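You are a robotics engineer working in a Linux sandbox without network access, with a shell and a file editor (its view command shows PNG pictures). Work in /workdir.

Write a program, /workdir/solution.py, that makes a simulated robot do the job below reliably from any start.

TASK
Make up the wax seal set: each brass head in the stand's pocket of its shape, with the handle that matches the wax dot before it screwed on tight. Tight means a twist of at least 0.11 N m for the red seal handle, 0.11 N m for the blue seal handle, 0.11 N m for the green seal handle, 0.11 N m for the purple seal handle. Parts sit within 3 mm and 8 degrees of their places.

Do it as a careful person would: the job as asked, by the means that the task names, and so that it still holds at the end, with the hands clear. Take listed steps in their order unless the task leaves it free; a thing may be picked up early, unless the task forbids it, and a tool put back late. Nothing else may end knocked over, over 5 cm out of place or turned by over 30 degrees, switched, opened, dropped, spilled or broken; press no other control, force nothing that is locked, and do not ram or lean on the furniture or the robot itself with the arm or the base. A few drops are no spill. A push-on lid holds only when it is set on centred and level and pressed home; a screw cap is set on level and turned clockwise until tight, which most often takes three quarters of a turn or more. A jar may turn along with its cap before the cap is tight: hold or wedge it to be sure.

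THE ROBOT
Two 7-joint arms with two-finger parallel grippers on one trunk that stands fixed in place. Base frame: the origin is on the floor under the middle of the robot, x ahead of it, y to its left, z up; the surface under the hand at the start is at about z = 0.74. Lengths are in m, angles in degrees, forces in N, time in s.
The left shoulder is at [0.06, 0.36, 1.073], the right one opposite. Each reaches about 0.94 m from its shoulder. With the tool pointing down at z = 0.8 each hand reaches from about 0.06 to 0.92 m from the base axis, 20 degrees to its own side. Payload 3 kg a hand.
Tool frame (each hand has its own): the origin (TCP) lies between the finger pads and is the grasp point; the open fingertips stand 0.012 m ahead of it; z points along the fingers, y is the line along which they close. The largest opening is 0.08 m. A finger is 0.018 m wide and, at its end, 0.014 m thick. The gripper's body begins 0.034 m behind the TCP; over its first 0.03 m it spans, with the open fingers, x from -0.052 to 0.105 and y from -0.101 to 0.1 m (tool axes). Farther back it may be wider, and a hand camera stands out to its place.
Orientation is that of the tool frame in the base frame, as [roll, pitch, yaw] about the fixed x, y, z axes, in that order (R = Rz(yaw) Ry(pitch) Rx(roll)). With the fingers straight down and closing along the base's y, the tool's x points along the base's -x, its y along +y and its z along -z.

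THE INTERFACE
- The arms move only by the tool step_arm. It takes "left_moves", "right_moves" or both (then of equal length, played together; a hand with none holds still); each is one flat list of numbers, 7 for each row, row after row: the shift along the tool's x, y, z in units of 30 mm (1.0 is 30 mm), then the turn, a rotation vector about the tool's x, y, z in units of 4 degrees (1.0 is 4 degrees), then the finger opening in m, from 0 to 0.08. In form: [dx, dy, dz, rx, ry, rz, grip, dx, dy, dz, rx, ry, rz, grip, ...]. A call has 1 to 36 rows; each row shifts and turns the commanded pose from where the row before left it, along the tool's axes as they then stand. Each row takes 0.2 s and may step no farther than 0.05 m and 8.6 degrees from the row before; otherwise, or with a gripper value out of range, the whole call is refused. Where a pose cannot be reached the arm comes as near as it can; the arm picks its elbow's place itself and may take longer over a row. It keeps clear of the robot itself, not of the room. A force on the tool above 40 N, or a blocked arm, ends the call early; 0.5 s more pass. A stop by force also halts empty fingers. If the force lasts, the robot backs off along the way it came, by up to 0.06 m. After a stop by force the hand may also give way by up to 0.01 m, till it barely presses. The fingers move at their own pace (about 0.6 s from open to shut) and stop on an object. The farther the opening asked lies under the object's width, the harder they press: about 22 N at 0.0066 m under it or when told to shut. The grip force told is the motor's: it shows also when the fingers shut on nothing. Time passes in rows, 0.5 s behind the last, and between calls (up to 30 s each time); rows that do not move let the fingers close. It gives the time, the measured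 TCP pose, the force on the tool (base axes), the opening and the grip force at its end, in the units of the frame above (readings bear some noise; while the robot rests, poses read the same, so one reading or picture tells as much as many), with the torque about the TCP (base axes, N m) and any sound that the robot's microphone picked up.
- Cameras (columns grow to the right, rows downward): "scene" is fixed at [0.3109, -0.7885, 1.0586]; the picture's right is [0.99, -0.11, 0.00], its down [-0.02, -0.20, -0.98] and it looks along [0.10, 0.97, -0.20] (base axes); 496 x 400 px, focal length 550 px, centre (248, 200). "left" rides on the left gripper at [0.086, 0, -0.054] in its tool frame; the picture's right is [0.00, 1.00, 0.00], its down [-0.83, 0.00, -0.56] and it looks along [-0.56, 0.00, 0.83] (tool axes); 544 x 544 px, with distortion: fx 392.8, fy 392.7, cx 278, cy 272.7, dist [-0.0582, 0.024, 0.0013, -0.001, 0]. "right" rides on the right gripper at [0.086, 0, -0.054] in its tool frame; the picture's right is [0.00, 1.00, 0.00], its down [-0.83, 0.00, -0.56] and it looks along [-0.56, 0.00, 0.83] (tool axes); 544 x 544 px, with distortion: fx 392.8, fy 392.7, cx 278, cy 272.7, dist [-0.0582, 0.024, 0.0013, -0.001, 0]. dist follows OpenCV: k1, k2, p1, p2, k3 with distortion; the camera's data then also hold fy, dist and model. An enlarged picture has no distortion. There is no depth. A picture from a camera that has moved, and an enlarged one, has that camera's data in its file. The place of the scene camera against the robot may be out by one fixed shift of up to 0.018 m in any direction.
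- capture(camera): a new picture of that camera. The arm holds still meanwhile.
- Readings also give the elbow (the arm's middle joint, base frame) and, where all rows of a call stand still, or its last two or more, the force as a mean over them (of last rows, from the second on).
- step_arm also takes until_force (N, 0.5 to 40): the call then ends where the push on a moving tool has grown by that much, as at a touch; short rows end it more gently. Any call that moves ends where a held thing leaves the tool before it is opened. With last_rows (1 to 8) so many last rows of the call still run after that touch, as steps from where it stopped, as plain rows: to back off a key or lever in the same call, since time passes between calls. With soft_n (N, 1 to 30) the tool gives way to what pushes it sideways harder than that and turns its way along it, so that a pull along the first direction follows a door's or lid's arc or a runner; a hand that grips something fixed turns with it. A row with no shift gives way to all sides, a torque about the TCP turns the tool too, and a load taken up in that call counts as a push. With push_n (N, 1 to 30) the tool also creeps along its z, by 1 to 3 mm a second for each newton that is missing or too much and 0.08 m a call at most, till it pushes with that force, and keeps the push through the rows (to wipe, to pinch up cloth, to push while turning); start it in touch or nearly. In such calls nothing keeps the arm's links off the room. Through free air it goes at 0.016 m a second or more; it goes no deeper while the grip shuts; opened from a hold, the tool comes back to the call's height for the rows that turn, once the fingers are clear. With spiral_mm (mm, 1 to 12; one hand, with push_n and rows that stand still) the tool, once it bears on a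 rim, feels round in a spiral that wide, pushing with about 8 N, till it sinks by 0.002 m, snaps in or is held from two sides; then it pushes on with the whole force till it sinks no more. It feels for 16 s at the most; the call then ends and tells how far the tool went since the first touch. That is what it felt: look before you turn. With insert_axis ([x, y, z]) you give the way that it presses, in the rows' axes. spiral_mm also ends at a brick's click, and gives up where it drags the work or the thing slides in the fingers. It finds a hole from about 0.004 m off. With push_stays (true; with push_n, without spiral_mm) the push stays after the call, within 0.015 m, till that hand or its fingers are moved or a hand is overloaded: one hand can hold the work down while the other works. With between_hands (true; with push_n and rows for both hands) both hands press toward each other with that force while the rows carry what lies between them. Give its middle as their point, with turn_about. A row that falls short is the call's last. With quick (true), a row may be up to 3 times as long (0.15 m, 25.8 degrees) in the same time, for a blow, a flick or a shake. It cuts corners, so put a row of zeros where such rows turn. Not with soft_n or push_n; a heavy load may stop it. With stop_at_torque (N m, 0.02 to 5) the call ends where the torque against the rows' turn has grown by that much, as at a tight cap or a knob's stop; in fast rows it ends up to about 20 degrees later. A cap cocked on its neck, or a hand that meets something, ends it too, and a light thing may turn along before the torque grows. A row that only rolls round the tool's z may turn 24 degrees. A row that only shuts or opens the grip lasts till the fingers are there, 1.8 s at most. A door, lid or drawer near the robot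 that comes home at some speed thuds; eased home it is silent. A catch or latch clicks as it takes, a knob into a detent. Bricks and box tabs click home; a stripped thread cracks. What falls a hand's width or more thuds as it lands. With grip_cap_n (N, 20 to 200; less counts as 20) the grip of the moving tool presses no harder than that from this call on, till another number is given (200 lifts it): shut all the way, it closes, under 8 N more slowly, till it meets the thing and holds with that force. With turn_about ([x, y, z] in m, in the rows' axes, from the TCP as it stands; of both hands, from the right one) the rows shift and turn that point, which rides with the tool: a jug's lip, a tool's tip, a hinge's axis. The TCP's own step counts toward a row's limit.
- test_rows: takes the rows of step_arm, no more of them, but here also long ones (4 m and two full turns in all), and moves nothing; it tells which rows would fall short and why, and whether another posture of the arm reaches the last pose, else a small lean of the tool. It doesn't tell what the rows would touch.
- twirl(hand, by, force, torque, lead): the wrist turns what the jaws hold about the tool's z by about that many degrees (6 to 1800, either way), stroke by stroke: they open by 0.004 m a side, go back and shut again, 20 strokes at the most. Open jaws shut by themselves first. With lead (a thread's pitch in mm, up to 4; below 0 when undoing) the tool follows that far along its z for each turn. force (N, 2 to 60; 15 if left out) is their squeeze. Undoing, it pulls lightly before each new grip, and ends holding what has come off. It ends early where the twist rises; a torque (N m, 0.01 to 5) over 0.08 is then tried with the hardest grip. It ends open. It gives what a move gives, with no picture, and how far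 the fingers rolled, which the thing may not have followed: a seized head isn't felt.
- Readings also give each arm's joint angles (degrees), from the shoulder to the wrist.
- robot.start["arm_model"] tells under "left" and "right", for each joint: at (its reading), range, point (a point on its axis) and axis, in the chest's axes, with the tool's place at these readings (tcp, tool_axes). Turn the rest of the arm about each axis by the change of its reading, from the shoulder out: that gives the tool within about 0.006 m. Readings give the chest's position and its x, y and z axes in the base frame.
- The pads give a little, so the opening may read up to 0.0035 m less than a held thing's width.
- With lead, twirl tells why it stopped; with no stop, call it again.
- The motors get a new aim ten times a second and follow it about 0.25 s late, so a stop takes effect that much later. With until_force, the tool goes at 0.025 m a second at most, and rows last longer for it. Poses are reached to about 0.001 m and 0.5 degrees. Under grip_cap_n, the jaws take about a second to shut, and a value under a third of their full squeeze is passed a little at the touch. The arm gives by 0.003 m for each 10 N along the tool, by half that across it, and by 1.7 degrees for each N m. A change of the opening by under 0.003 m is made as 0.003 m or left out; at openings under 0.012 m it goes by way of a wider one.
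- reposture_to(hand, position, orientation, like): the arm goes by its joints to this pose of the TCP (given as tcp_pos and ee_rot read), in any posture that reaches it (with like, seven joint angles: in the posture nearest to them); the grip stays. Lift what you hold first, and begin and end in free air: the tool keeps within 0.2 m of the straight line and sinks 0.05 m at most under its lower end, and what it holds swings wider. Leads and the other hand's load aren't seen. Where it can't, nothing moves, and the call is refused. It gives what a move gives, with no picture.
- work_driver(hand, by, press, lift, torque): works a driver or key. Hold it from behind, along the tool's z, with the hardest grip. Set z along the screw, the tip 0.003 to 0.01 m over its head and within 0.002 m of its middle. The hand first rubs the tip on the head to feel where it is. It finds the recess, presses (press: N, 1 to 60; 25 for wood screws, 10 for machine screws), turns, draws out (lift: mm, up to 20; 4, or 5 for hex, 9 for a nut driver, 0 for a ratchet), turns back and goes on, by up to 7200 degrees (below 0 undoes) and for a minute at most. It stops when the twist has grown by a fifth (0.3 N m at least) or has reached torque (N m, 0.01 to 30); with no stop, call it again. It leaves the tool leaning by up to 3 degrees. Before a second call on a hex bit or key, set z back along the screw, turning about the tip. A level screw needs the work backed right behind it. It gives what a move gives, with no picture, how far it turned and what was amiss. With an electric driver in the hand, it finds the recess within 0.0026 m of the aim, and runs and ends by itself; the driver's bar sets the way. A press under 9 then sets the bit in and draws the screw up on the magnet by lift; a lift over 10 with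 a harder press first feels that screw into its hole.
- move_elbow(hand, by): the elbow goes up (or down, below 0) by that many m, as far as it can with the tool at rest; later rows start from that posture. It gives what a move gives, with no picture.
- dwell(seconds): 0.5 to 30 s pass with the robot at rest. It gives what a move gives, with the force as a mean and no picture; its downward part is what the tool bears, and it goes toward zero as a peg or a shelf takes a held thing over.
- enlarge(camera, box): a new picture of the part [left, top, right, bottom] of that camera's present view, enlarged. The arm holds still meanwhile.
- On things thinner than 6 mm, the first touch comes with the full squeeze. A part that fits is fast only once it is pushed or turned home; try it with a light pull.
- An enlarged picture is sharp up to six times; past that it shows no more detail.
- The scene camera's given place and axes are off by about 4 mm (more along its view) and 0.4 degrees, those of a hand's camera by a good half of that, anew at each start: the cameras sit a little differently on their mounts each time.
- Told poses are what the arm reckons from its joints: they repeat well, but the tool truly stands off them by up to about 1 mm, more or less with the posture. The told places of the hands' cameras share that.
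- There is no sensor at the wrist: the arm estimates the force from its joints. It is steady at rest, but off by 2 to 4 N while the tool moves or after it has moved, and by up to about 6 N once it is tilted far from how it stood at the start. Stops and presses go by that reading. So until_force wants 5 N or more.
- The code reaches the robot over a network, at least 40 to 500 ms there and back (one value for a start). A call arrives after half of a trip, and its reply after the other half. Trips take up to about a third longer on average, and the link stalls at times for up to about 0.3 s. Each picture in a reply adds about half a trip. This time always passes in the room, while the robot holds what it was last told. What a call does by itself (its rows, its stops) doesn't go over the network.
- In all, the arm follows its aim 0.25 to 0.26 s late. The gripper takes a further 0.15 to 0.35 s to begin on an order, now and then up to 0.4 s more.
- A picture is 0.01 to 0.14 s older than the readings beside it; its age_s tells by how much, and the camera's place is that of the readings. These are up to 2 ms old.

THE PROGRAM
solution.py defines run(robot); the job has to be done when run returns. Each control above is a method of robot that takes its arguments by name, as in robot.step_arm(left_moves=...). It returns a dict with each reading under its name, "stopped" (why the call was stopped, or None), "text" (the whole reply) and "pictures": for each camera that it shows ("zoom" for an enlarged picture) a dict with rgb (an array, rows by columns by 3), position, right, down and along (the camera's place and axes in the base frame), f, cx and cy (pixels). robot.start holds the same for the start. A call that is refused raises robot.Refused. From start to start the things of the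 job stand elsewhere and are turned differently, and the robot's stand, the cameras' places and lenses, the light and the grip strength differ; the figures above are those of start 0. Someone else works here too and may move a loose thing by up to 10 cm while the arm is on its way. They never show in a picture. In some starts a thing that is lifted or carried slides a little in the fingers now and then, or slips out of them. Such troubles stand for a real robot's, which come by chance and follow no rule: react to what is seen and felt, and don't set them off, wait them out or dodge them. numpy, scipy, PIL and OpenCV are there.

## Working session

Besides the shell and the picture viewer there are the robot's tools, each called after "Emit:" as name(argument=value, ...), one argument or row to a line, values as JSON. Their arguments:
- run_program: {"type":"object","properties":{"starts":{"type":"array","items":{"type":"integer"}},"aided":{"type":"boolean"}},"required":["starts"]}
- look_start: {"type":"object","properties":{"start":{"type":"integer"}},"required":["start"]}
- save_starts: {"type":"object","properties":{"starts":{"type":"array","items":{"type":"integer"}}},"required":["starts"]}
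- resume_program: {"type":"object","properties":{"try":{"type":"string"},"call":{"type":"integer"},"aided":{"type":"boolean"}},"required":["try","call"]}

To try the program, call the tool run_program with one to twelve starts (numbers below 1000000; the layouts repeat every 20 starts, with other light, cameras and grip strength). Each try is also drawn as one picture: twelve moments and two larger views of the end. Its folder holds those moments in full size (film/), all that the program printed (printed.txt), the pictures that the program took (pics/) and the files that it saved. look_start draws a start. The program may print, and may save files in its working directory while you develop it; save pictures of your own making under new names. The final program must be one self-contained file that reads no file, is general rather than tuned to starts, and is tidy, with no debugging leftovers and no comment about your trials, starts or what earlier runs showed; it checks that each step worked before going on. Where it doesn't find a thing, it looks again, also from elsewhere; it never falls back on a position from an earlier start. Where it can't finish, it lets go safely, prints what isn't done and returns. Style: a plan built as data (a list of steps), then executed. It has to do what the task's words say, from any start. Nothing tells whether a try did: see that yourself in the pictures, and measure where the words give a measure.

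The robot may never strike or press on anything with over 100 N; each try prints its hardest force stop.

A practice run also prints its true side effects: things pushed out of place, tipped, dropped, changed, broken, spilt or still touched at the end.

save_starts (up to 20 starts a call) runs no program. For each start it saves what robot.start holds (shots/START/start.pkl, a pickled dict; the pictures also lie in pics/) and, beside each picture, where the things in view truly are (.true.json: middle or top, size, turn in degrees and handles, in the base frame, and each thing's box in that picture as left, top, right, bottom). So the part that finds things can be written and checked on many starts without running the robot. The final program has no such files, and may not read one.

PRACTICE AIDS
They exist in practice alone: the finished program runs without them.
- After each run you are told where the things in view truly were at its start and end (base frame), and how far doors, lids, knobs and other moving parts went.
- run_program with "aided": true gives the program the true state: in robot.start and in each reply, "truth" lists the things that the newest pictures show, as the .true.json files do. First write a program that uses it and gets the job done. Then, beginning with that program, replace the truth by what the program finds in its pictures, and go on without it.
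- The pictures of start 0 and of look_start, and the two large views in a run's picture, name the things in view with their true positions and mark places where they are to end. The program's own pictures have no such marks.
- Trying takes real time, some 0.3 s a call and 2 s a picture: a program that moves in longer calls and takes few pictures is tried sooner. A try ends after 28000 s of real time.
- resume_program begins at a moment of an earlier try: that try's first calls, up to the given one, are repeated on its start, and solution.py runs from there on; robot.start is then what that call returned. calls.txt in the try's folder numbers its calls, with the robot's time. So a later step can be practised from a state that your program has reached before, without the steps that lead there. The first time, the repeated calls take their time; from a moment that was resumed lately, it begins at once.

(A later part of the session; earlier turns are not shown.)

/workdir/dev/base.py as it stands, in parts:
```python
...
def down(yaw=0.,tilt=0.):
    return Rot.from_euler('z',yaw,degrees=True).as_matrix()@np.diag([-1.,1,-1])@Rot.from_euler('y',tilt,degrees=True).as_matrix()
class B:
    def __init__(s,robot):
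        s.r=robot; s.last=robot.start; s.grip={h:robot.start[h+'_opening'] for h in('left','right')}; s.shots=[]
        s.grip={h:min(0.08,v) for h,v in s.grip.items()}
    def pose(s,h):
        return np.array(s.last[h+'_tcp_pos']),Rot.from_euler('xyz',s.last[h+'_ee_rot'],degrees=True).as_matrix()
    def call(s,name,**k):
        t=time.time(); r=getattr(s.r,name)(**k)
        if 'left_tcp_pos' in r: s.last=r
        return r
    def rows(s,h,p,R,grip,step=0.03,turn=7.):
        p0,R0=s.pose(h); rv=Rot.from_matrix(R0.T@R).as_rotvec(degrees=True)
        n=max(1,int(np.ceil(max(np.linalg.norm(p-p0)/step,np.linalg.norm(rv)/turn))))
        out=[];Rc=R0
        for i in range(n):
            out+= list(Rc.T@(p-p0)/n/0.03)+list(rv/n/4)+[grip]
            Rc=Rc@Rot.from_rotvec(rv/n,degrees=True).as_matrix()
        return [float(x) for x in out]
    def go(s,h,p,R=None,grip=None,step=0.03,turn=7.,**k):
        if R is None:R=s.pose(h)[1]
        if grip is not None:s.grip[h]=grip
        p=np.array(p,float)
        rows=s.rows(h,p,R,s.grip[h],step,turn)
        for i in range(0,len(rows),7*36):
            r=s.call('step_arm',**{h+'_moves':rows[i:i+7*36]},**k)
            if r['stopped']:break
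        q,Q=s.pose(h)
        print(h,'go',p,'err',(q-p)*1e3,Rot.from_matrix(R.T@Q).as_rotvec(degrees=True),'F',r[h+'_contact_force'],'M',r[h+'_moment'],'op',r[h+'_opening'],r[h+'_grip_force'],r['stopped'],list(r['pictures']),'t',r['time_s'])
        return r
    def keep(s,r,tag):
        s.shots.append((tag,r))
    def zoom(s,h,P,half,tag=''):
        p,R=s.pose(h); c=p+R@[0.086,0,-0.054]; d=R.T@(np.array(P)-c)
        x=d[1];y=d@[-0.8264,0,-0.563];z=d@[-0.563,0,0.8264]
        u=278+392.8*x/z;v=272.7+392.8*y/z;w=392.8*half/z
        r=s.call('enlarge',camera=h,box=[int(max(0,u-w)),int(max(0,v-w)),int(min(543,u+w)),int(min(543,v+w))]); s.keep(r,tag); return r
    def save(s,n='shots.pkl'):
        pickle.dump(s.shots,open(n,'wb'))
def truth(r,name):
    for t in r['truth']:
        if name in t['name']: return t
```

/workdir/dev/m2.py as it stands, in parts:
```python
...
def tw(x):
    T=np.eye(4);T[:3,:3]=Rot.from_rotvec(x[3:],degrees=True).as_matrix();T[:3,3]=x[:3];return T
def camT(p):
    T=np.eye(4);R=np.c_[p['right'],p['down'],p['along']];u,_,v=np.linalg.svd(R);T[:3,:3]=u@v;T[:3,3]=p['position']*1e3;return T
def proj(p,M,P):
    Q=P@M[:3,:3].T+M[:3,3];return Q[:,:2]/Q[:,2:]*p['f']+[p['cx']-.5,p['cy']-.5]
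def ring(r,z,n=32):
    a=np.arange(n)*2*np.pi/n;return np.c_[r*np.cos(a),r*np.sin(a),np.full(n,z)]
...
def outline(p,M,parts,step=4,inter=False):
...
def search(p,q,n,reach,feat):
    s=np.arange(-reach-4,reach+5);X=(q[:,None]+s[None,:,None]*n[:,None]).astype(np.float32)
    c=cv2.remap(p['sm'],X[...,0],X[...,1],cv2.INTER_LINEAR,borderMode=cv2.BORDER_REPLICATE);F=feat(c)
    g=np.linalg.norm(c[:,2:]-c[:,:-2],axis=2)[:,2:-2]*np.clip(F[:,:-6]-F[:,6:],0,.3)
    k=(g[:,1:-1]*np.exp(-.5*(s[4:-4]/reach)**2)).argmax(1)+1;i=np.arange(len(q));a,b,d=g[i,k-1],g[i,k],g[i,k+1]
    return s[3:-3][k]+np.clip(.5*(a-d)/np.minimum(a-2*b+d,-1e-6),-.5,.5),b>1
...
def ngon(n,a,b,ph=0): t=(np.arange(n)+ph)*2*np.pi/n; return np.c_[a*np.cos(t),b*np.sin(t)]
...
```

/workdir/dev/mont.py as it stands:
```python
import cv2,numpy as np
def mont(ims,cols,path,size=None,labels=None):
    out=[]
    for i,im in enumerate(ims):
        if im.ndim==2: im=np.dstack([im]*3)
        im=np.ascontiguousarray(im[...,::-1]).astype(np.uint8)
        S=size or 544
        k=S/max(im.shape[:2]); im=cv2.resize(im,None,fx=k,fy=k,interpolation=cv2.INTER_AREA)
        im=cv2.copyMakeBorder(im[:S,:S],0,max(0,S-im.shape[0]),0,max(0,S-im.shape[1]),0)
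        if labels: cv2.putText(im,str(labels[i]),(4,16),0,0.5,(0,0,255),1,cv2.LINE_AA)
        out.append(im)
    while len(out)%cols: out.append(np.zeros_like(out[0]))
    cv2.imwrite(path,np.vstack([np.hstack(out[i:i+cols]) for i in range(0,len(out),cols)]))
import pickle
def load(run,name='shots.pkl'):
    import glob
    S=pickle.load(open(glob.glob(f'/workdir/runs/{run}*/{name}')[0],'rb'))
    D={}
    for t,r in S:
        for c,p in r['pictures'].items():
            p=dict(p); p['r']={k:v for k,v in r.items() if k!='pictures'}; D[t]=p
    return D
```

```bash
cd /workdir; cat > dev/m3.py <<'E'
import sys; sys.path.insert(0,'dev')
from m2 import *
def offs(P,c):
    e=np.roll(P,-1,0)-P;n=np.c_[e[:,1],-e[:,0]];n/=np.linalg.norm(n,axis=1)[:,None];m=np.roll(n,1,0);return P+c*(n+m)/(1+(n*m).sum(1))[:,None]
h=np.array([[0,-15.71],[8.66,-7.49],[14.44,.32],[15.66,6.59],[12.85,12.23],[7.81,14.1],[3.11,12.53],[0,9.14]])/1.011
SH=[ngon(4,11.5*2**.5,11.5*2**.5,.5),np.r_[h,h[-2:0:-1]*[-1,1]],ngon(6,14.5,14.5),ngon(14,16.5,11.23)]
def polys(g):
    ct,cl,zs,zf,pitch,y,L,W,hy=g[:9];out=[]
    for i,P in enumerate(SH):
        out.append([np.c_[offs(P,c)+[(i-1.5)*pitch,y+hy*(i==1)],np.full(len(P),z)] for c,z in((ct,0),(cl,zs),(cl,zf))])
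    out.append([np.array([[L-4,-W,0],[L,-W+4,0],[L,W-4,0],[L-4,W,0],[-L+4,W,0],[-L,W-4,0],[-L,-W+4,0],[-L+4,-W,0]])])
    return out
def samples(p,M,G,step=4):
    A=[];o=0;cam=np.linalg.inv(M)[:3,3]
    for gi,grp in enumerate(G):
        U=[proj(p,M,P) for P in grp]
        for i,uv in enumerate(U):
            a=np.arange(len(uv));b=np.roll(a,-1);L=np.linalg.norm(uv[b]-uv[a],axis=1);c=np.r_[0,np.cumsum(L)];s=np.arange(step/2,c[-1],step);k=np.searchsorted(c,s)-1;t=(s-c[k])/L[k]
            a,b=a[k],b[k];e=(uv[b]-uv[a])/L[k][:,None];n=-np.c_[e[:,1],-e[:,0]];q=uv[a]+t[:,None]*(uv[b]-uv[a]);ok=(q>8).all(1)&(q<np.array(p['rgb'].shape[1::-1])-8).all(1)
            for j,g in enumerate(U):
                if j!=i: ok&=np.array([cv2.pointPolygonTest(g.astype(np.float32),tuple(x),False)>0 for x in q])
            if gi==4:
                P=grp[0];E=P[b]-P[a];ok&=(((cam-P[a])[:,0]*E[:,1]-(cam-P[a])[:,1]*E[:,0])<0)&(np.linalg.norm(E,axis=1)>10);n=-n;ok&=(np.arange(len(ok))%3==0)
                n=-n
            A.append(np.c_[a+o,b+o,t,q,n*(-1 if gi==4 else 1)][ok]);o+=len(uv)
    return np.vstack(A)
if __name__=='__main__':
    D=load('003');D0=load('002')
    g0=np.array([1.2,.7,-1.5,-8,55,9,117.5,40,0.]);ng=9
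    T0=[tw(np.array(o,float)) for o in([480,48,775,0,0,-86],[478,-16,775,0,0,-102])]
    V=[(0,D[t]) for t in D if t[0]=='p' or t.startswith('stand')]+[(1,D0[t]) for t in D0 if t[0]=='p' or t=='stand']
    for _,p in V:p['sm']=cv2.GaussianBlur(p['rgb'].astype(np.float32),(0,0),1);p['T']=camT(p);p['f0']=p['f']
    grp={};vi=[grp.setdefault(tuple(np.round(p['position'],3)),len(grp)) for _,p in V]
    x=np.zeros(ng+26+6*len(grp));sig=np.r_[[.5,.5,.5,2,.5,2,.3,.3,1],[3,3,6,.3,.3,.3,2]*2,[1,1,1,.2,.2,1]*2,[.2,.2,.2,.03,.03,.03]*len(grp)]
    def M(x,k):
        c,p=V[k];b=ng+26+6*vi[k];p['f']=p['f0']*(1+x[ng+7*c+6]/100)
        return np.linalg.inv(p['T']@tw(x[ng+7*c:ng+7*c+6])@tw(x[b:b+6]))@T0[c]@tw(x[ng+14+6*c:ng+20+6*c])
    feat=lambda c:np.log(c[...,1]+10)
    for it,reach in enumerate((40,30,20,12,8,5,4,3,3)):
        C=[]
        for k,(c,p) in enumerate(V):
            A=samples(p,M(x,k),polys(g0+x[:ng]));o,ok=search(p,A[:,3:5],A[:,5:7],reach if p['f']>900 else max(3,reach//3),feat);A=A[ok];C.append((A[:,0].astype(int),A[:,1].astype(int),A[:,2:3],A[:,5:7],(A[:,3:5]*A[:,5:7]).sum(1)+o[ok]))
        def res1(x,k):
            a,b,t,n,d=C[k];P=np.vstack(sum(polys(g0+x[:ng]),[]));m=M(x,k);return (proj(V[k][1],m,P[a]*(1-t)+P[b]*t)*n).sum(1)-d
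        for _ in range(3):
            sg=sig.copy()
            if it<2: sg[:ng]=0.01
            H=np.diag(1/sg**2);G=x/sg**2;rr=[]
            for k,(c,p) in enumerate(V):
                idx=np.r_[np.arange(ng),ng+7*c+np.arange(7),ng+14+6*c+np.arange(6),ng+26+6*vi[k]+np.arange(6)];r=res1(x,k);J=[]
                for j in idx: y=x.copy();y[j]+=1e-3;J.append((res1(y,k)-r)/1e-3)
                J=np.array(J).T;w=1/(1+(r/(reach/4))**2)/(reach/2)**2;H[np.ix_(idx,idx)]+=J.T@(J*w[:,None]);G[idx]+=J.T@(w*r);rr.append(np.median(abs(r)))
            x-=np.linalg.solve(H,G)
    print(np.array(rr));print('geom',g0+x[:ng]);print('delta',x[ng:ng+14]);print(x[ng+14:ng+26].reshape(-1,6));print('views',x[ng+26:].reshape(-1,6))
    ims=[]
    for k in (0,2,8,14,21,25):
        p=V[k][1];im=p['rgb'].copy()
        for q in samples(p,M(x,k),polys(g0+x[:ng]))[:,3:5]: cv2.circle(im,tuple(np.round(q).astype(int)),1,(255,0,255),-1)
        ims.append(im)
    mont(ims,3,'v/a.png',450)
E
time python3 dev/m3.py
```

```text
[0.21 0.12 0.15 0.19 0.16 0.24 0.24 0.15 0.15 0.15 0.23 0.08 0.19 0.17 0.15 0.15 0.18 0.18 0.17 0.3  0.07 0.09 0.06 0.08 0.14 0.12 0.1  0.08 0.1 ]
geom [  0.64   0.05  -3.79  -6.57  54.92  11.03 117.61  40.15   0.02]
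delta [-0.08  1.52  2.09  0.16  0.2  -0.2  -0.05 -3.06  1.34  2.09  0.04 -0.09  0.   -0.17]
[[-0.86 -0.31 -1.31 -0.08  0.19  0.2 ]
 [-0.21 -0.63 -0.19  0.03 -0.02  0.32]]
views [[ 0.31  0.13  0.16 -0.   -0.    0.02]
 [-0.13  0.07  0.04 -0.02 -0.   -0.02]
 [ 0.27 -0.14  0.21  0.02  0.04 -0.01]
 [-0.09  0.03 -0.1  -0.   -0.01  0.  ]
 [-0.1  -0.04 -0.13  0.   -0.02  0.02]
 [-0.04  0.03 -0.13 -0.   -0.   -0.01]
 [ 0.1   0.01 -0.26 -0.    0.01 -0.  ]
 [-0.17  0.05  0.02 -0.   -0.01 -0.  ]
 [-0.15 -0.15  0.19  0.01 -0.01 -0.  ]
 [-0.01 -0.04  0.04  0.   -0.    0.  ]
 [-0.03  0.04 -0.15 -0.   -0.   -0.  ]
 [-0.05 -0.01  0.01  0.   -0.   -0.  ]
 [ 0.11  0.01  0.07 -0.    0.01  0.  ]
 [-0.04  0.01  0.03  0.   -0.   -0.  ]]
real	0m24.417s
user	0m24.091s
sys	0m0.364s
```

View /workdir/v/a.png

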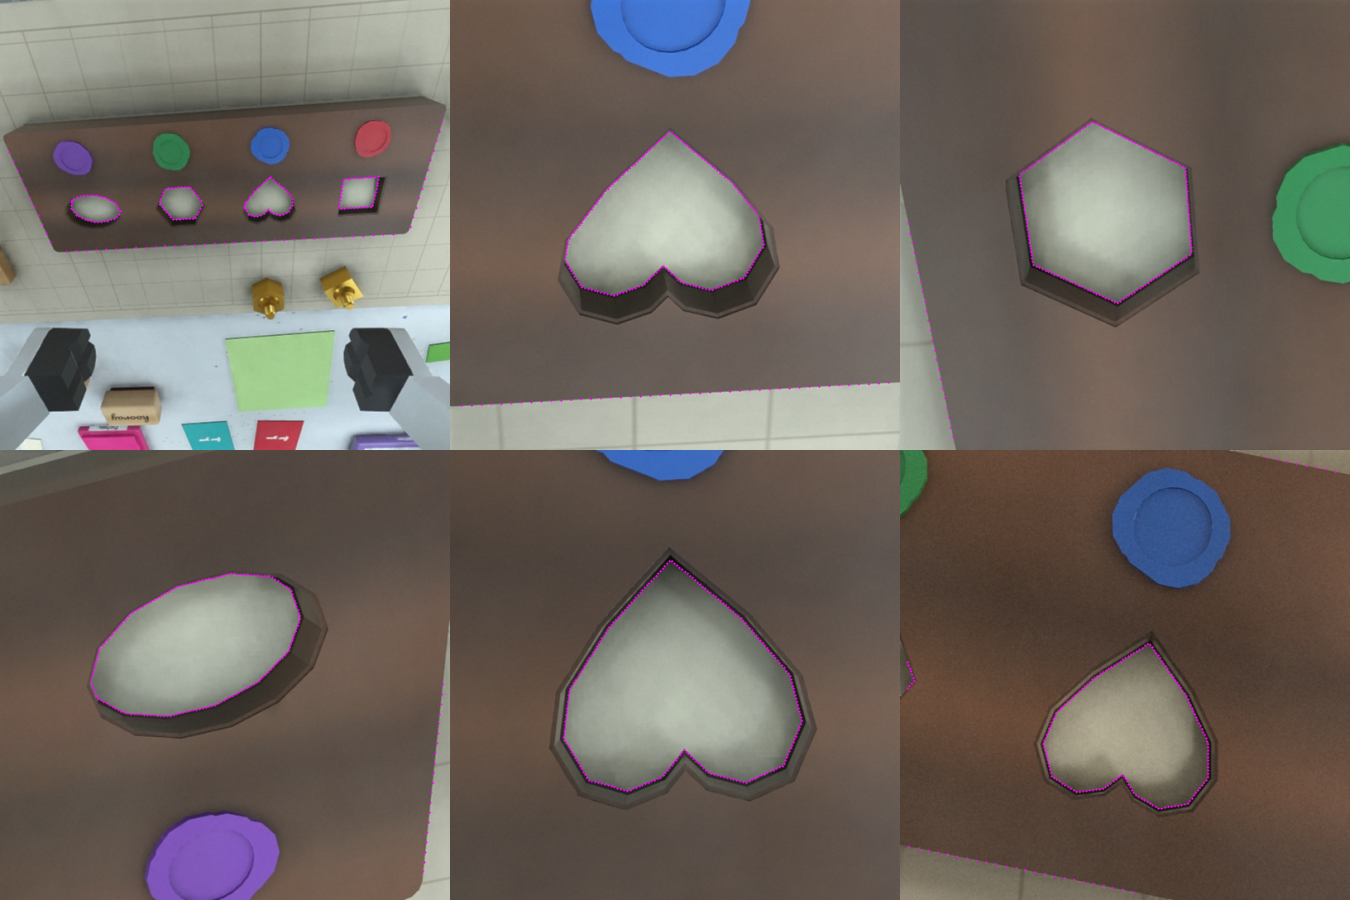

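```bash
cd /workdir; cat > dev/m4.py <<'E'
import sys; sys.path.insert(0,'dev')
from m2 import *
D=load('003');D0=load('002')
dl=[tw(np.array([-0.08,1.52,2.09,0.16,0.2,-0.2])),tw(np.array([-3.06,1.34,2.09,0.04,-0.09,0]))]
g0=np.array([[8,0],[8,13],[7.4,14],[8.4,17],[6.2,22],[5.8,26],[7.5,33],[10.5,43],[13,53],[14,62],[13.2,69],[10.5,74.5],[6,78],[1,79]],float)
def parts(g):
    g=g.reshape(-1,2);R=[ring(r,z,24) for r,z in g]
    return [np.vstack(R[a:b+1]) for a,b in((0,1),(2,4),(4,5),(5,6),(6,7),(7,13))]
T0=[tw(np.array(o,float)) for o in([487,-219,759.7,0,0,0],[459,-301,760.8,0,0,0])]
V=[(0,D['blue']),(0,D['blue2']),(1,D0['blue'])]
for _,p in V:p['sm']=cv2.GaussianBlur(p['rgb'].astype(np.float32),(0,0),1);p['T']=camT(p)
ng=g0.size;x=np.zeros(ng+12);sig=np.r_[np.tile([1,1],len(g0)),[1,1,.2,.05,.05,.01]*2];sig[1]=.01;sig[ng-1]=.1
M=lambda x,k:np.linalg.inv(V[k][1]['T']@dl[V[k][0]])@T0[V[k][0]]@tw(x[ng+6*V[k][0]:][:6])
blue=lambda c:np.log((c[...,2]+8)/(np.maximum(c[...,0],c[...,1])+8))
gold=lambda c:np.log((c[...,0]+8)/(c[...,2]+8))
for it,reach in enumerate((20,12,8,6,5,4,3,3)):
    C=[]
    for k,(c,p) in enumerate(V):
        A=outline(p,M(x,k),parts(g0.ravel()+x[:ng]),3);o,ok=search(p,A[:,3:5],A[:,5:7],reach,blue);o2,ok2=search(p,A[:,3:5],A[:,5:7],reach,gold);f=A[:,0]<48;o[f]=o2[f];ok[f]=ok2[f];A=A[ok];C.append((A[:,0].astype(int),A[:,1].astype(int),A[:,2:3],A[:,5:7],(A[:,3:5]*A[:,5:7]).sum(1)+o[ok]))
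    def res(x):
        P=np.vstack(parts(g0.ravel()+x[:ng]));return np.concatenate([(proj(V[k][1],M(x,k),P[a]*(1-t)+P[b]*t)*n).sum(1)-d for k,(a,b,t,n,d) in enumerate(C)])
    for _ in range(3):
        r=res(x);J=np.array([(res(x+1e-3*e)-r)/1e-3 for e in np.eye(len(x))]).T;w=1/(1+(r/(reach/4))**2)/(reach/2)**2
        x-=np.linalg.solve(np.diag(1/sig**2)+J.T@(J*w[:,None]),x/sig**2+J.T@(w*r))
print(np.median(abs(r)));print((g0+x[:ng].reshape(-1,2)).T,x[ng:])
ims=[]
for k in range(3):
    p=V[k][1];im=p['rgb'].copy()
    for q in outline(p,M(x,k),parts(g0.ravel()+x[:ng]))[:,3:5]: cv2.circle(im,tuple(np.round(q).astype(int)),1,(255,0,255),-1)
    ims.append(im[:,120:420])
cv2.imwrite('v/a.png',np.hstack(ims)[...,::-1])
E
time python3 dev/m4.py
```

```text
0.4701742769104271
[[ 7.74  8.06  7.64  8.51  6.2   6.09  7.27  9.82 12.98 13.81 13.79 11.04  5.93  1.  ]
 [-0.   13.05 13.93 17.07 21.73 26.66 33.13 43.21 53.66 61.38 68.28 75.06 78.72 79.  ]] [ 1.43  0.27  0.15 -0.02 -0.    0.   -0.21  0.83 -0.1   0.01 -0.02 -0.  ]
real	0m1.582s
user	0m2.314s
sys	0m0.168s
```

View /workdir/v/a.png

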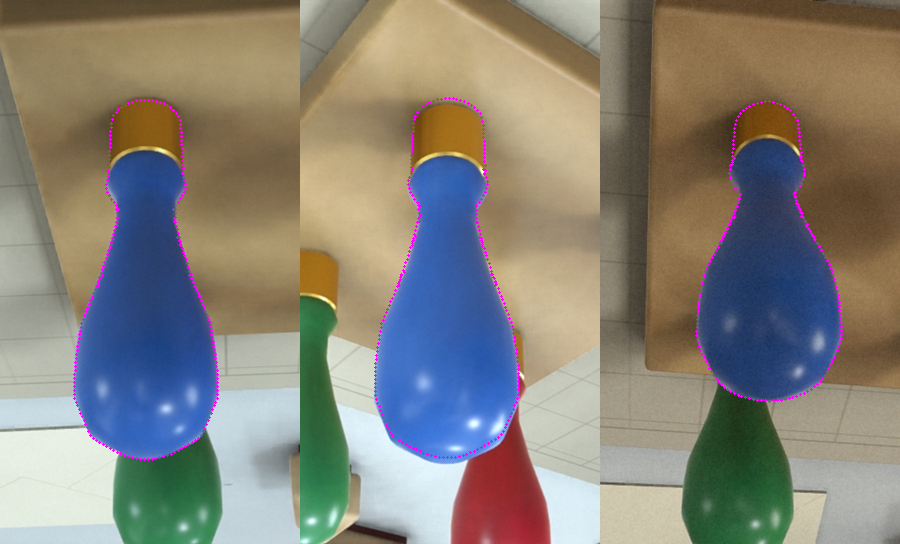

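```bash
cd /workdir
cat >> dev/base.py <<'E'
def szoom(b,P,half,tag):
    c=b.r.start['pictures']['scene'] if 'scene' in b.r.start['pictures'] else SC
    d=np.array(P)-c['position'];z=d@c['along'];u=c['cx']+c['f']*(d@c['right'])/z;v=c['cy']+c['f']*(d@c['down'])/z;w=c['f']*half/z
    b.keep(b.call('enlarge',camera='scene',box=[int(max(0,u-w)),int(max(0,v-w)),int(min(495,u+w)),int(min(399,v+w))]),tag)
def fine(b,h,p,R,n=3,**k):
    for i in range(n):
        b.go(h,p,R,**k)
        if np.linalg.norm(b.pose(h)[0]-p)<0.0004:break
E
cat > dev/e3.py <<'E'
def run(robot):
    b=B(robot);h='left'
    b.go(h,[0.55,0.25,0.9],down())
    def st(rows,tag,**k):
        r=b.call('step_arm',left_moves=rows,**k);print(tag,np.array(r['left_tcp_pos'])*1e3,r['left_ee_rot'],r['left_joint angles'],r['left_contact_force'],r['time_s'])
    for i in range(4): st([0,0,0,0,0,0,0.08],'zero')
    r=b.call('dwell',seconds=2);print('dwell',r['left_tcp_pos'],r['left_ee_rot'])
    for i in range(6): st([0,0.01,0,0,0,0,0.08],'y.3')
    for i in range(4): st([-1/30,0,0,0,0,0,0.08],'x1')
    for i in range(3): st([0,0,5/30,0,0,0,0.08],'z5')
    H=np.array([0.5765,0.1428,0.749]);R=down(0)
    b.go(h,H+[0,0,0.07],R,grip=0.03);fine(b,h,H+[0,0,0.034],R)
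    b.go(h,H+[0,0,0.034],R,grip=0);r=b.call('step_arm',left_moves=[0]*6+[0.]);print(r['text'])
    b.go(h,H+[0,0,0.08],R)
    p=b.pose(h)[0];b.zoom(h,p-[0,0,0.018],0.03,'held');szoom(b,p,0.06,'helds')
    a=np.radians(-85.8);ax=np.array([np.cos(a),np.sin(a),0]);ay=np.array([-np.sin(a),np.cos(a),0])
    K=np.array([0.4803,0.0475,0.775])+ax*-0.0825+ay*0.011
    R=down(-85.8-126.8+180)
    b.go(h,K+[0,0,0.06],R);fine(b,h,K+[0,0,0.038],R);b.zoom(h,K+[0,0,0.008],0.035,'hover')
    r=b.go(h,K+[0,0,0.025],R,step=0.003,until_force=6);print(r['text']);b.zoom(h,K+[0,0,0.008],0.035,'in')
    r=b.call('step_arm',left_moves=[0]*7,push_n=8,spiral_mm=3);print(r['text'])
    b.go(h,b.pose(h)[0],R,grip=0.03);b.go(h,K+[0,0,0.09],R);b.zoom(h,K+[0,0,0.008],0.035,'rel')
    print(truth(b.last,'square'))
    b.go(h,[0.45,0.4,0.98],down())
    h='right';P=np.array([0.547,-0.150,0.761]);R=down(0)
    b.go(h,P+[0,0,0.13],R,grip=0.045);fine(b,h,P+[0,0,0.065],R);b.go(h,P+[0,0,0.065],R,grip=0);r=b.call('step_arm',right_moves=[0]*6+[0.]);print(r['text'])
    b.go(h,P+[0,0,0.17],R);p=b.pose(h)[0];b.zoom(h,p-[0,0,0.04],0.045,'hheld')
    b.go(h,K+[0,0,0.15],R);fine(b,h,K+[0,0,0.023+0.065+0.005],R);b.zoom(h,K+[0,0,0.025],0.035,'hhover');szoom(b,K+[0,0,0.04],0.06,'hhovers')
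    b.save()
E
cat dev/base.py dev/e3.py > solution.py
```

```text
(no output)
```

Emit:
run_program(
  starts=[12],
  aided=true,
)

```text
start 12: the program ran to its end; ended at 58 s after 51 calls; force stops 1, the hardest at 40 N; side effects: none; picture: runs/004_start12/film.png
truly, at the start (base frame, m): wax seal stand middle [0.48, 0.048, 0.762], turned -86.0 degrees; square seal head middle [0.576, 0.143, 0.764], turned 127.0 degrees; heart seal head middle [0.429, 0.202, 0.764], turned -174.0 degrees; hexagon seal head middle [0.587, 0.085, 0.764], turned -175.0 degrees; oval seal head middle [0.533, 0.385, 0.764], turned 8.0 degrees; red seal handle middle [0.547, -0.15, 0.8], turned -176.0 degrees; blue seal handle middle [0.487, -0.219, 0.8], turned -176.0 degrees; green seal handle middle [0.551, -0.214, 0.8], turned -176.0 degrees; purple seal handle middle [0.483, -0.155, 0.8], turned -176.0 degrees; handle peg holder middle [0.517, -0.185, 0.76], turned -86.0 degrees; rubber stamp middle [0.71, -0.129, 0.753], turned -80.0 degrees; envelope middle [0.739, -0.277, 0.741], turned -85.0 degrees; card scrap middle [0.673, 0.31, 0.741], turned -167.0 degrees; rubber stamp middle [0.765, -0.055, 0.753], turned -86.0 degrees; beige project mat middle [0.5, 0.05, 0.744], turned -86.0 degrees; card blank middle [0.693, 0.471, 0.741], turned -88.0 degrees
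truly, at the end (base frame, m): wax seal stand middle [0.48, 0.048, 0.762], turned -86.0 degrees; square seal head middle [0.486, 0.132, 0.783], turned 95.0 degrees; heart seal head middle [0.429, 0.202, 0.764], turned -174.0 degrees; hexagon seal head middle [0.587, 0.085, 0.764], turned -175.0 degrees; oval seal head middle [0.533, 0.385, 0.764], turned 8.0 degrees; red seal handle middle [0.547, -0.15, 0.8], turned -169.0 degrees; blue seal handle middle [0.487, -0.219, 0.8], turned -176.0 degrees; green seal handle middle [0.551, -0.214, 0.8], turned -176.0 degrees; purple seal handle middle [0.483, -0.155, 0.8], turned -176.0 degrees; beige project mat middle [0.5, 0.05, 0.744], turned -86.0 degrees; card blank middle [0.725, 0.113, 0.741], turned -83.0 degrees; card scrap middle [0.673, 0.31, 0.741], turned -167.0 degrees; handle peg holder middle [0.517, -0.185, 0.76], turned -86.0 degrees; card blank middle [0.693, 0.471, 0.741], turned -88.0 degrees; rubber stamp middle [0.765, -0.055, 0.753], turned -86.0 degrees; rubber stamp middle [0.71, -0.129, 0.753], turned -80.0 degrees
5] op 0.0298 0.1 None [] t 41.1
{'name': 'square seal head', 'centre': [0.486, 0.132, 0.783], 'size': [0.023, 0.023, 0.03], 'yaw': 95.0, 'tilt': 0, 'foot_top_z': [0.768, 0.798]}
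left go [0.45 0.4  0.98] err [ 1.8 -0.2  1.1] [0.1998 0.2002 0.0997] F [0.2, -0.9, -2.3] M [0.13, 0.05, -0.06] op 0.0298 0.0 None [] t 44.2
right go [ 0.547 -0.15   0.891] err [-0.4  0.   0. ] [-0.1002  0.0998  0.2001] F [1.1, -0.6, 1.6] M [0.14, 0.0, 0.04] op 0.0451 0.2 None [] t 46.1
right go [ 0.547 -0.15   0.826] err [0.2 0.3 0.1] [-0.0997  0.1003 -0.2999] F [0.5, -0.6, 3.5] M [0.1, 0.1, -0.03] op 0.0451 0.1 None [] t 47.5
right go [ 0.547 -0.15   0.826] err [ 0.3 -0.2 -0. ] [ 0.3009 -0.4995  0.2013] F [1.2, -0.5, 2.0] M [0.02, 0.03, -0.08] op 0.0262 26.7 None [] t 48.9
time_s: 49.8
left_tcp_pos: [0.452, 0.3994, 0.9809]
left_ee_rot: [-179.9, -0.3, 179.9]
left_contact_force: [0.3, -0.6, -1.8]
left_mean force: [0.42, -0.62, -1.89]
left_moment: [0.11, -0.05, -0.05]
left_opening: 0.0298
left_grip_force: 0.0
left_joint angles: [-7.2, -18.9, 1.5, 153.4, 0.8, 45.8, -6.5]
left_elbow: [0.036, 0.3551, 1.3989]
right_tcp_pos: [0.5472, -0.1502, 0.826]
right_ee_rot: [-179.6, 0.5, 179.9]
right_contact_force: [1.3, -0.3, 1.9]
right_mean force: [1.27, -0.4, 1.93]
right_moment: [0.02, 0.01, -0.09]
right_opening: 0.0262
right_grip_force: 26.6
right_joint angles: [18.9, 21.6, 4.2, 131.3, -4.5, 26.9, 26.9]
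right_elbow: [0.24, -0.2921, 1.337]
right joints allow a turn about the tool's z of: [140.0, -270.0]
chest position: [0.0, -0.0002, 1.0731]
chest axes: [[1.0, 0.0, 0.0], [0.0, 1.0, 0.0], [0.0, 0.0, 1.0]]
stops so far: 1, the hardest at 40 N
right go [ 0.547 -0.15   0.931] err [  1.1  -0.8 -11.1] [-0.1001  0.0999  0.1001] F [0.7, 0.3, 1.5] M [-0.03, 0.05, -0.08] op 0.0 19.1 stopped in row 4 (right hand): the held thing left the tool; the commanded pose is now the measured one [] t 51.2
right go [0.4852 0.1306 0.925 ] err [ 0.1717 -0.4841  0.7   ] [-0.0002  0.2     0.1   ] F [-1.2, -1.4, 1.4] M [0.05, -0.12, 0.02] op 0.0 18.7 None [] t 54.3
right go [0.4852 0.1306 0.868 ] err [ 0.1717 -0.0841 -0.6   ] [-0.1997 -0.3002  0.0995] F [-0.2, -0.5, 1.5] M [0.0, -0.03, 0.06] op 0.0 19.1 None [] t 55.4
right go [0.4852 0.1306 0.868 ] err [-0.3283 -0.2841  0.2   ] [ 0.3    -0.0008 -0.3   ] F [0.7, 0.2, 0.4] M [0.06, -0.03, 0.04] op 0.0 18.9 None [] t 56.4
right go [0.4852 0.1306 0.868 ] err [-0.3283  0.8159  0.5   ] [-0.3002  0.0995  0.2003] F [0.9, 0.4, -0.4] M [0.14, 0.04, 0.01] op 0.0 19.1 None [] t 57.3
```

```bash
cd /workdir; grep -v -E "^(right_|chest|left_elbow|left_joint|time_s)" runs/004_start12/printed.txt | head -62 | cut -c1-260; python3 -c "
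import sys; sys.path.insert(0,'dev')
from mont import *
D=load('004'); k=list(D)
mont([D[t]['rgb'] for t in k],4,'v/a.png',380,k)
"
```

```text
left go [0.55 0.25 0.9 ] err [-0.2 -0.1  0.3] [-0.1001  0.0999  0.1001] F [0.9, -0.5, 0.5] M [0.02, 0.09, -0.03] op 0.08 0.0 None [] t 2.0
zero [549.7 250.2 900.4] [180.0, 0.0, 179.9] [5.5, 8.1, 7.1, 137.0, -1.7, 35.0, 13.8] [1.2, -0.7, 0.1] 3.0
zero [549.7 250.2 900.4] [180.0, 0.0, 179.9] [5.5, 8.1, 7.1, 136.9, -1.7, 35.1, 13.8] [0.9, -0.6, 0.0] 3.9
zero [549.7 250.2 900.4] [180.0, 0.0, 179.9] [5.5, 8.1, 7.1, 136.9, -1.7, 35.1, 13.8] [1.0, -0.8, 0.0] 4.8
zero [549.7 250.2 900.4] [180.0, 0.0, 179.9] [5.5, 8.1, 7.1, 136.9, -1.7, 35.1, 13.8] [1.2, -0.9, 0.0] 5.7
dwell [0.5497, 0.2502, 0.9004] [180.0, 0.0, 179.9]
y.3 [549.7 250.2 900.4] [180.0, 0.0, 179.9] [5.5, 8.1, 7.1, 136.9, -1.7, 35.1, 13.8] [1.2, -0.7, 0.1] 9.4
y.3 [549.7 250.2 900.4] [180.0, 0.0, 179.9] [5.5, 8.1, 7.1, 136.9, -1.7, 35.1, 13.8] [0.9, -0.8, 0.0] 10.3
y.3 [549.2 251.2 900.2] [180.0, 0.0, 179.9] [5.4, 8.0, 7.0, 137.0, -1.7, 35.0, 13.7] [0.6, -1.0, -0.3] 11.2
y.3 [549.2 251.1 900.2] [180.0, 0.0, 179.9] [5.4, 8.0, 7.0, 137.0, -1.7, 35.0, 13.7] [0.7, -0.8, -0.1] 12.2
y.3 [549.2 251.1 900.2] [180.0, 0.0, 179.9] [5.4, 8.0, 7.0, 137.0, -1.7, 35.0, 13.7] [0.7, -0.7, -0.2] 13.1
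y.3 [549.3 252.1 900.4] [180.0, 0.0, 179.9] [5.3, 8.0, 7.0, 137.1, -1.7, 35.0, 13.5] [0.5, -1.1, -0.4] 14.0
x1 [550.4 252.4 900.5] [180.0, 0.0, 179.9] [5.3, 8.1, 7.0, 136.9, -1.7, 35.1, 13.5] [0.9, -0.2, -0.7] 14.9
x1 [551.3 252.5 900.5] [180.0, 0.0, 179.9] [5.3, 8.2, 6.9, 136.7, -1.7, 35.1, 13.5] [0.4, -0.4, -0.6] 15.9
x1 [552.5 251.5 900.2] [180.0, 0.0, 179.9] [5.3, 8.4, 7.0, 136.5, -1.8, 35.2, 13.6] [0.9, -0.7, -0.5] 16.8
x1 [553.4 251.8 900.4] [180.0, 0.0, 179.9] [5.3, 8.5, 6.9, 136.3, -1.8, 35.3, 13.6] [0.7, -0.8, 0.0] 17.7
z5 [553.4 251.7 895.1] [180.0, 0.0, 179.9] [5.4, 9.2, 6.9, 136.3, -1.9, 34.5, 13.7] [1.0, 0.1, 0.1] 18.7
z5 [553.5 251.6 890.3] [180.0, 0.0, 179.9] [5.4, 9.9, 6.8, 136.4, -2.1, 33.8, 13.8] [0.1, 0.6, -0.1] 19.6
z5 [553.3 252.6 885.1] [180.0, 0.0, 179.9] [5.4, 10.5, 6.7, 136.5, -2.2, 33.1, 13.8] [-0.2, 0.0, 0.3] 20.5
left go [0.5765 0.1428 0.819 ] err [ 0.4 -0.2  0.5] [-0.1     0.1     0.0001] F [-0.5, 1.5, -1.2] M [-0.13, -0.13, -0.04] op 0.0301 0.0 None [] t 22.2
left go [0.5765 0.1428 0.783 ] err [ 0.2 -0.4 -0.4] [-0.   0.1  0. ] F [0.2, 0.0, -1.4] M [0.08, 0.02, -0.01] op 0.0301 0.1 None [] t 23.3
left go [0.5765 0.1428 0.783 ] err [ 0.  -0.5 -0.3] [-0. -0.  0.] F [0.7, 0.1, -1.6] M [0.07, 0.06, -0.01] op 0.0301 0.1 None [] t 24.2
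left go [0.5765 0.1428 0.783 ] err [0.2 0.7 0.6] [-0. -0.  0.] F [0.3, -0.2, -2.1] M [0.06, -0.03, -0.02] op 0.0301 0.0 None [] t 25.2
left go [0.5765 0.1428 0.783 ] err [ 0.2 -0.4 -0.6] [-0. -0.  0.] F [-1.4, -0.6, -1.5] M [0.09, -0.12, -0.03] op 0.0067 26.9 None [] t 26.5
left_tcp_pos: [0.5767, 0.1424, 0.7824]
left_ee_rot: [180.0, 0.0, 180.0]
left_contact_force: [-0.6, -0.8, -1.9]
left_mean force: [-0.55, -0.74, -1.97]
left_moment: [0.12, -0.12, -0.03]
left_opening: 0.0067
left_grip_force: 27.0
left joints allow a turn about the tool's z of: [270.0, -130.0]
left go [0.5765 0.1428 0.829 ] err [-0.4  0.3  0.4] [ 0.1    -0.2     0.0002] F [0.2, 0.3, -3.4] M [-0.05, -0.13, -0.12] op 0.0067 27.2 None [] t 28.5
left go [0.4852 0.1306 0.835 ] err [ 0.3717  0.4159 -0.4   ] [ 0.1001  0.0999 -0.1001] F [-0.6, 0.2, -3.7] M [-0.05, -0.12, -0.16] op 0.0067 27.4 None [] t 30.9
left go [0.4852 0.1306 0.813 ] err [-0.9283 -0.6841  0.1   ] [-0.2003 -0.2998 -0.1005] F [-1.8, -1.7, -1.8] M [0.22, -0.12, -0.02] op 0.0067 26.9 None [] t 31.9
left go [0.4852 0.1306 0.813 ] err [ 0.2717  0.2159 -0.    ] [ 0.2003  0.1997 -0.2003] F [-0.7, -1.3, -1.8] M [0.13, -0.12, -0.04] op 0.0067 27.1 None [] t 32.8
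left go [0.4852 0.1306 0.8   ] err [ 0.1717 -0.4841  1.3   ] [-0.199  -0.3007  0.3995] F [1.7, 0.3, -0.4] M [0.07, -0.03, -0.03] op 0.0067 27.3 None [] t 34.8
left_tcp_pos: [0.4854, 0.1301, 0.8013]
left_ee_rot: [179.8, 0.3, 147.0]
left_contact_force: [1.7, 0.3, -0.4]
left_moment: [0.07, -0.03, -0.03]
left_opening: 0.0067
left_grip_force: 27.3
left joints allow a turn about the tool's z of: [250.0, -170.0]
left_tcp_pos: [0.4866, 0.1309, 0.8013]
left_ee_rot: [179.8, 0.1, 147.0]
left_contact_force: [0.8, 0.7, -2.0]
left_mean force: [0.05, 0.59, 5.44]
left_moment: [-0.1, -0.07, -0.04]
left_opening: 0.0067
left_grip_force: 26.5
left joints allow a turn about the tool's z of: [250.0, -170.0]
the left tool went since the first touch: [0.0008, 0.0009, -0.0001]
stops so far: 1, the hardest at 40 N
stopped in row 1 (left hand): the force on the tool passed its limit at 40 N (the readings are from after the stop); the commanded pose is now the measured one
left go [0.4866 0.1309 0.8013] err [ 0.2 -0.1  0. ] [ 0.2002  0.1998 -0.1003] F [0.9, 0.3, -2.0] M [-0.07, -0.03, -0.07] op 0.0298 0.0 None [] t 39.8
left go [0.4852 0.1306 0.865 ] err [-0.6283  0.6159 -0.9   ] [-0.2003 -0.3998 -0.1007] F [0.1, -0.4, 0.2] M [-0.03, -0.06, -0.05] op 0.0298 0.1 None [] t 41.1
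{'name': 'square seal head', 'centre': [0.486, 0.132, 0.783], 'size': [0.023, 0.023, 0.03], 'yaw': 95.0, 'tilt': 0, 'foot_top_z': [0.768, 0.798]}
left go [0.45 0.4  0.98] err [ 1.8 -0.2  1.1] [0.1998 0.2002 0.0997] F [0.2, -0.9, -2.3] M [0.13, 0.05, -0.06] op 0.0298 0.0 None [] t 44.2
right go [ 0.547 -0.15   0.891] err [-0.4  0.   0. ] [-0.1002  0.0998  0.2001] F [1.1, -0.6, 1.6] M [0.14, 0.0, 0.04] op 0.0451 0.2 None [] t 46.1
right go [ 0.547 -0.15   0.826] err [0.2 0.3 0.1] [-0.0997  0.1003 -0.2999] F [0.5, -0.6, 3.5] M [0.1, 0.1, -0.03] op 0.0451 0.1 None [] t 47.5
right go [ 0.547 -0.15   0.826] err [ 0.3 -0.2 -0. ] [ 0.3009 -0.4995  0.2013] F [1.2, -0.5, 2.0] M [0.02, 0.03, -0.08] op 0.0262 26.7 None [] t 48.9
```

View /workdir/v/a.png

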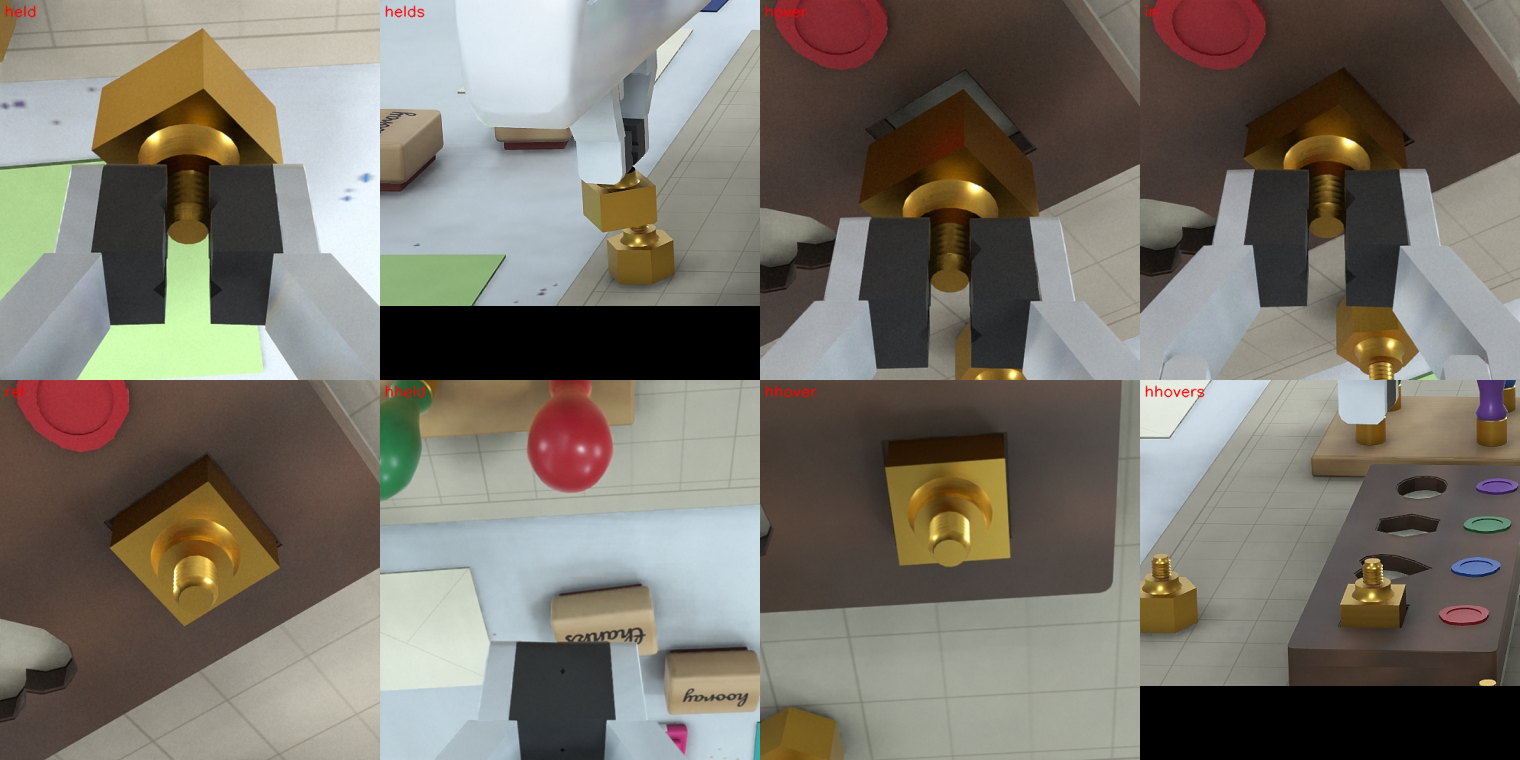

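```bash
cd /workdir; sed -n 36,45p runs/004_start12/calls.txt; python3 - <<'E'
s=open('dev/base.py').read()
s=s.replace("s.grip={h:min(0.08,v) for h,v in s.grip.items()}","s.grip={h:min(0.08,v) for h,v in s.grip.items()}; s.cmd={h:s.pose(h) for h in s.grip}")
s=s.replace("p0,R0=s.pose(h); rv","p0,R0=s.cmd[h]; rv").replace("if R is None:R=s.pose(h)[1]","if R is None:R=s.cmd[h][1]")
s=s.replace("        q,Q=s.pose(h)\n","        q,Q=s.pose(h); s.cmd[h]=(q,Q) if r['stopped'] or 'push_n' in k or 'soft_n' in k else (p,R)\n")
s=s.replace("r['stopped'],list(r['pictures']),","r['stopped'],")
s+='''
def brief(r,h):
    o='left' if h=='right' else 'right'
    print(' | '.join(l for l in r['text'].split('\\n') if not l.startswith((o,'chest',h+'_elbow',h+'_joint'))).replace(h+'_',''))
'''
open('dev/base.py','w').write(s)
E
cat > dev/e4.py <<'E'
SC={'position':np.array([0.3066,0.8808,1.0797])}
def run(robot):
    b=B(robot);h='right';P=np.array([0.547,-0.150,0.761]);R=down(0)
    b.go(h,P+[0,0,0.13],R,grip=0.045);b.go(h,P+[0,0,0.062],R);b.go(h,P+[0,0,0.062],R,grip=0);r=b.call('step_arm',right_moves=[0]*6+[0.]);brief(r,h)
    b.zoom(h,P+[0,0,0.04],0.05,'g')
    for z in (2,4,6,9,12,16,20):
        b.go(h,P+[0,0,0.062+z/1e3],R)
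        b.zoom(h,P+[0,0,0.04+z/1e3],0.05,'z%d'%z);print(truth(b.last,'red')['centre'],truth(b.last,'red')['yaw'])
    b.save()
E
cat dev/base.py dev/e4.py > solution.py
```

```text
36 39.8 s step_arm
37 41.1 s step_arm
38 41.4 s enlarge
39 44.2 s step_arm
40 46.1 s step_arm
41 47.5 s step_arm
42 48.9 s step_arm
43 49.8 s step_arm
44 51.2 s step_arm
45 51.5 s enlarge
```

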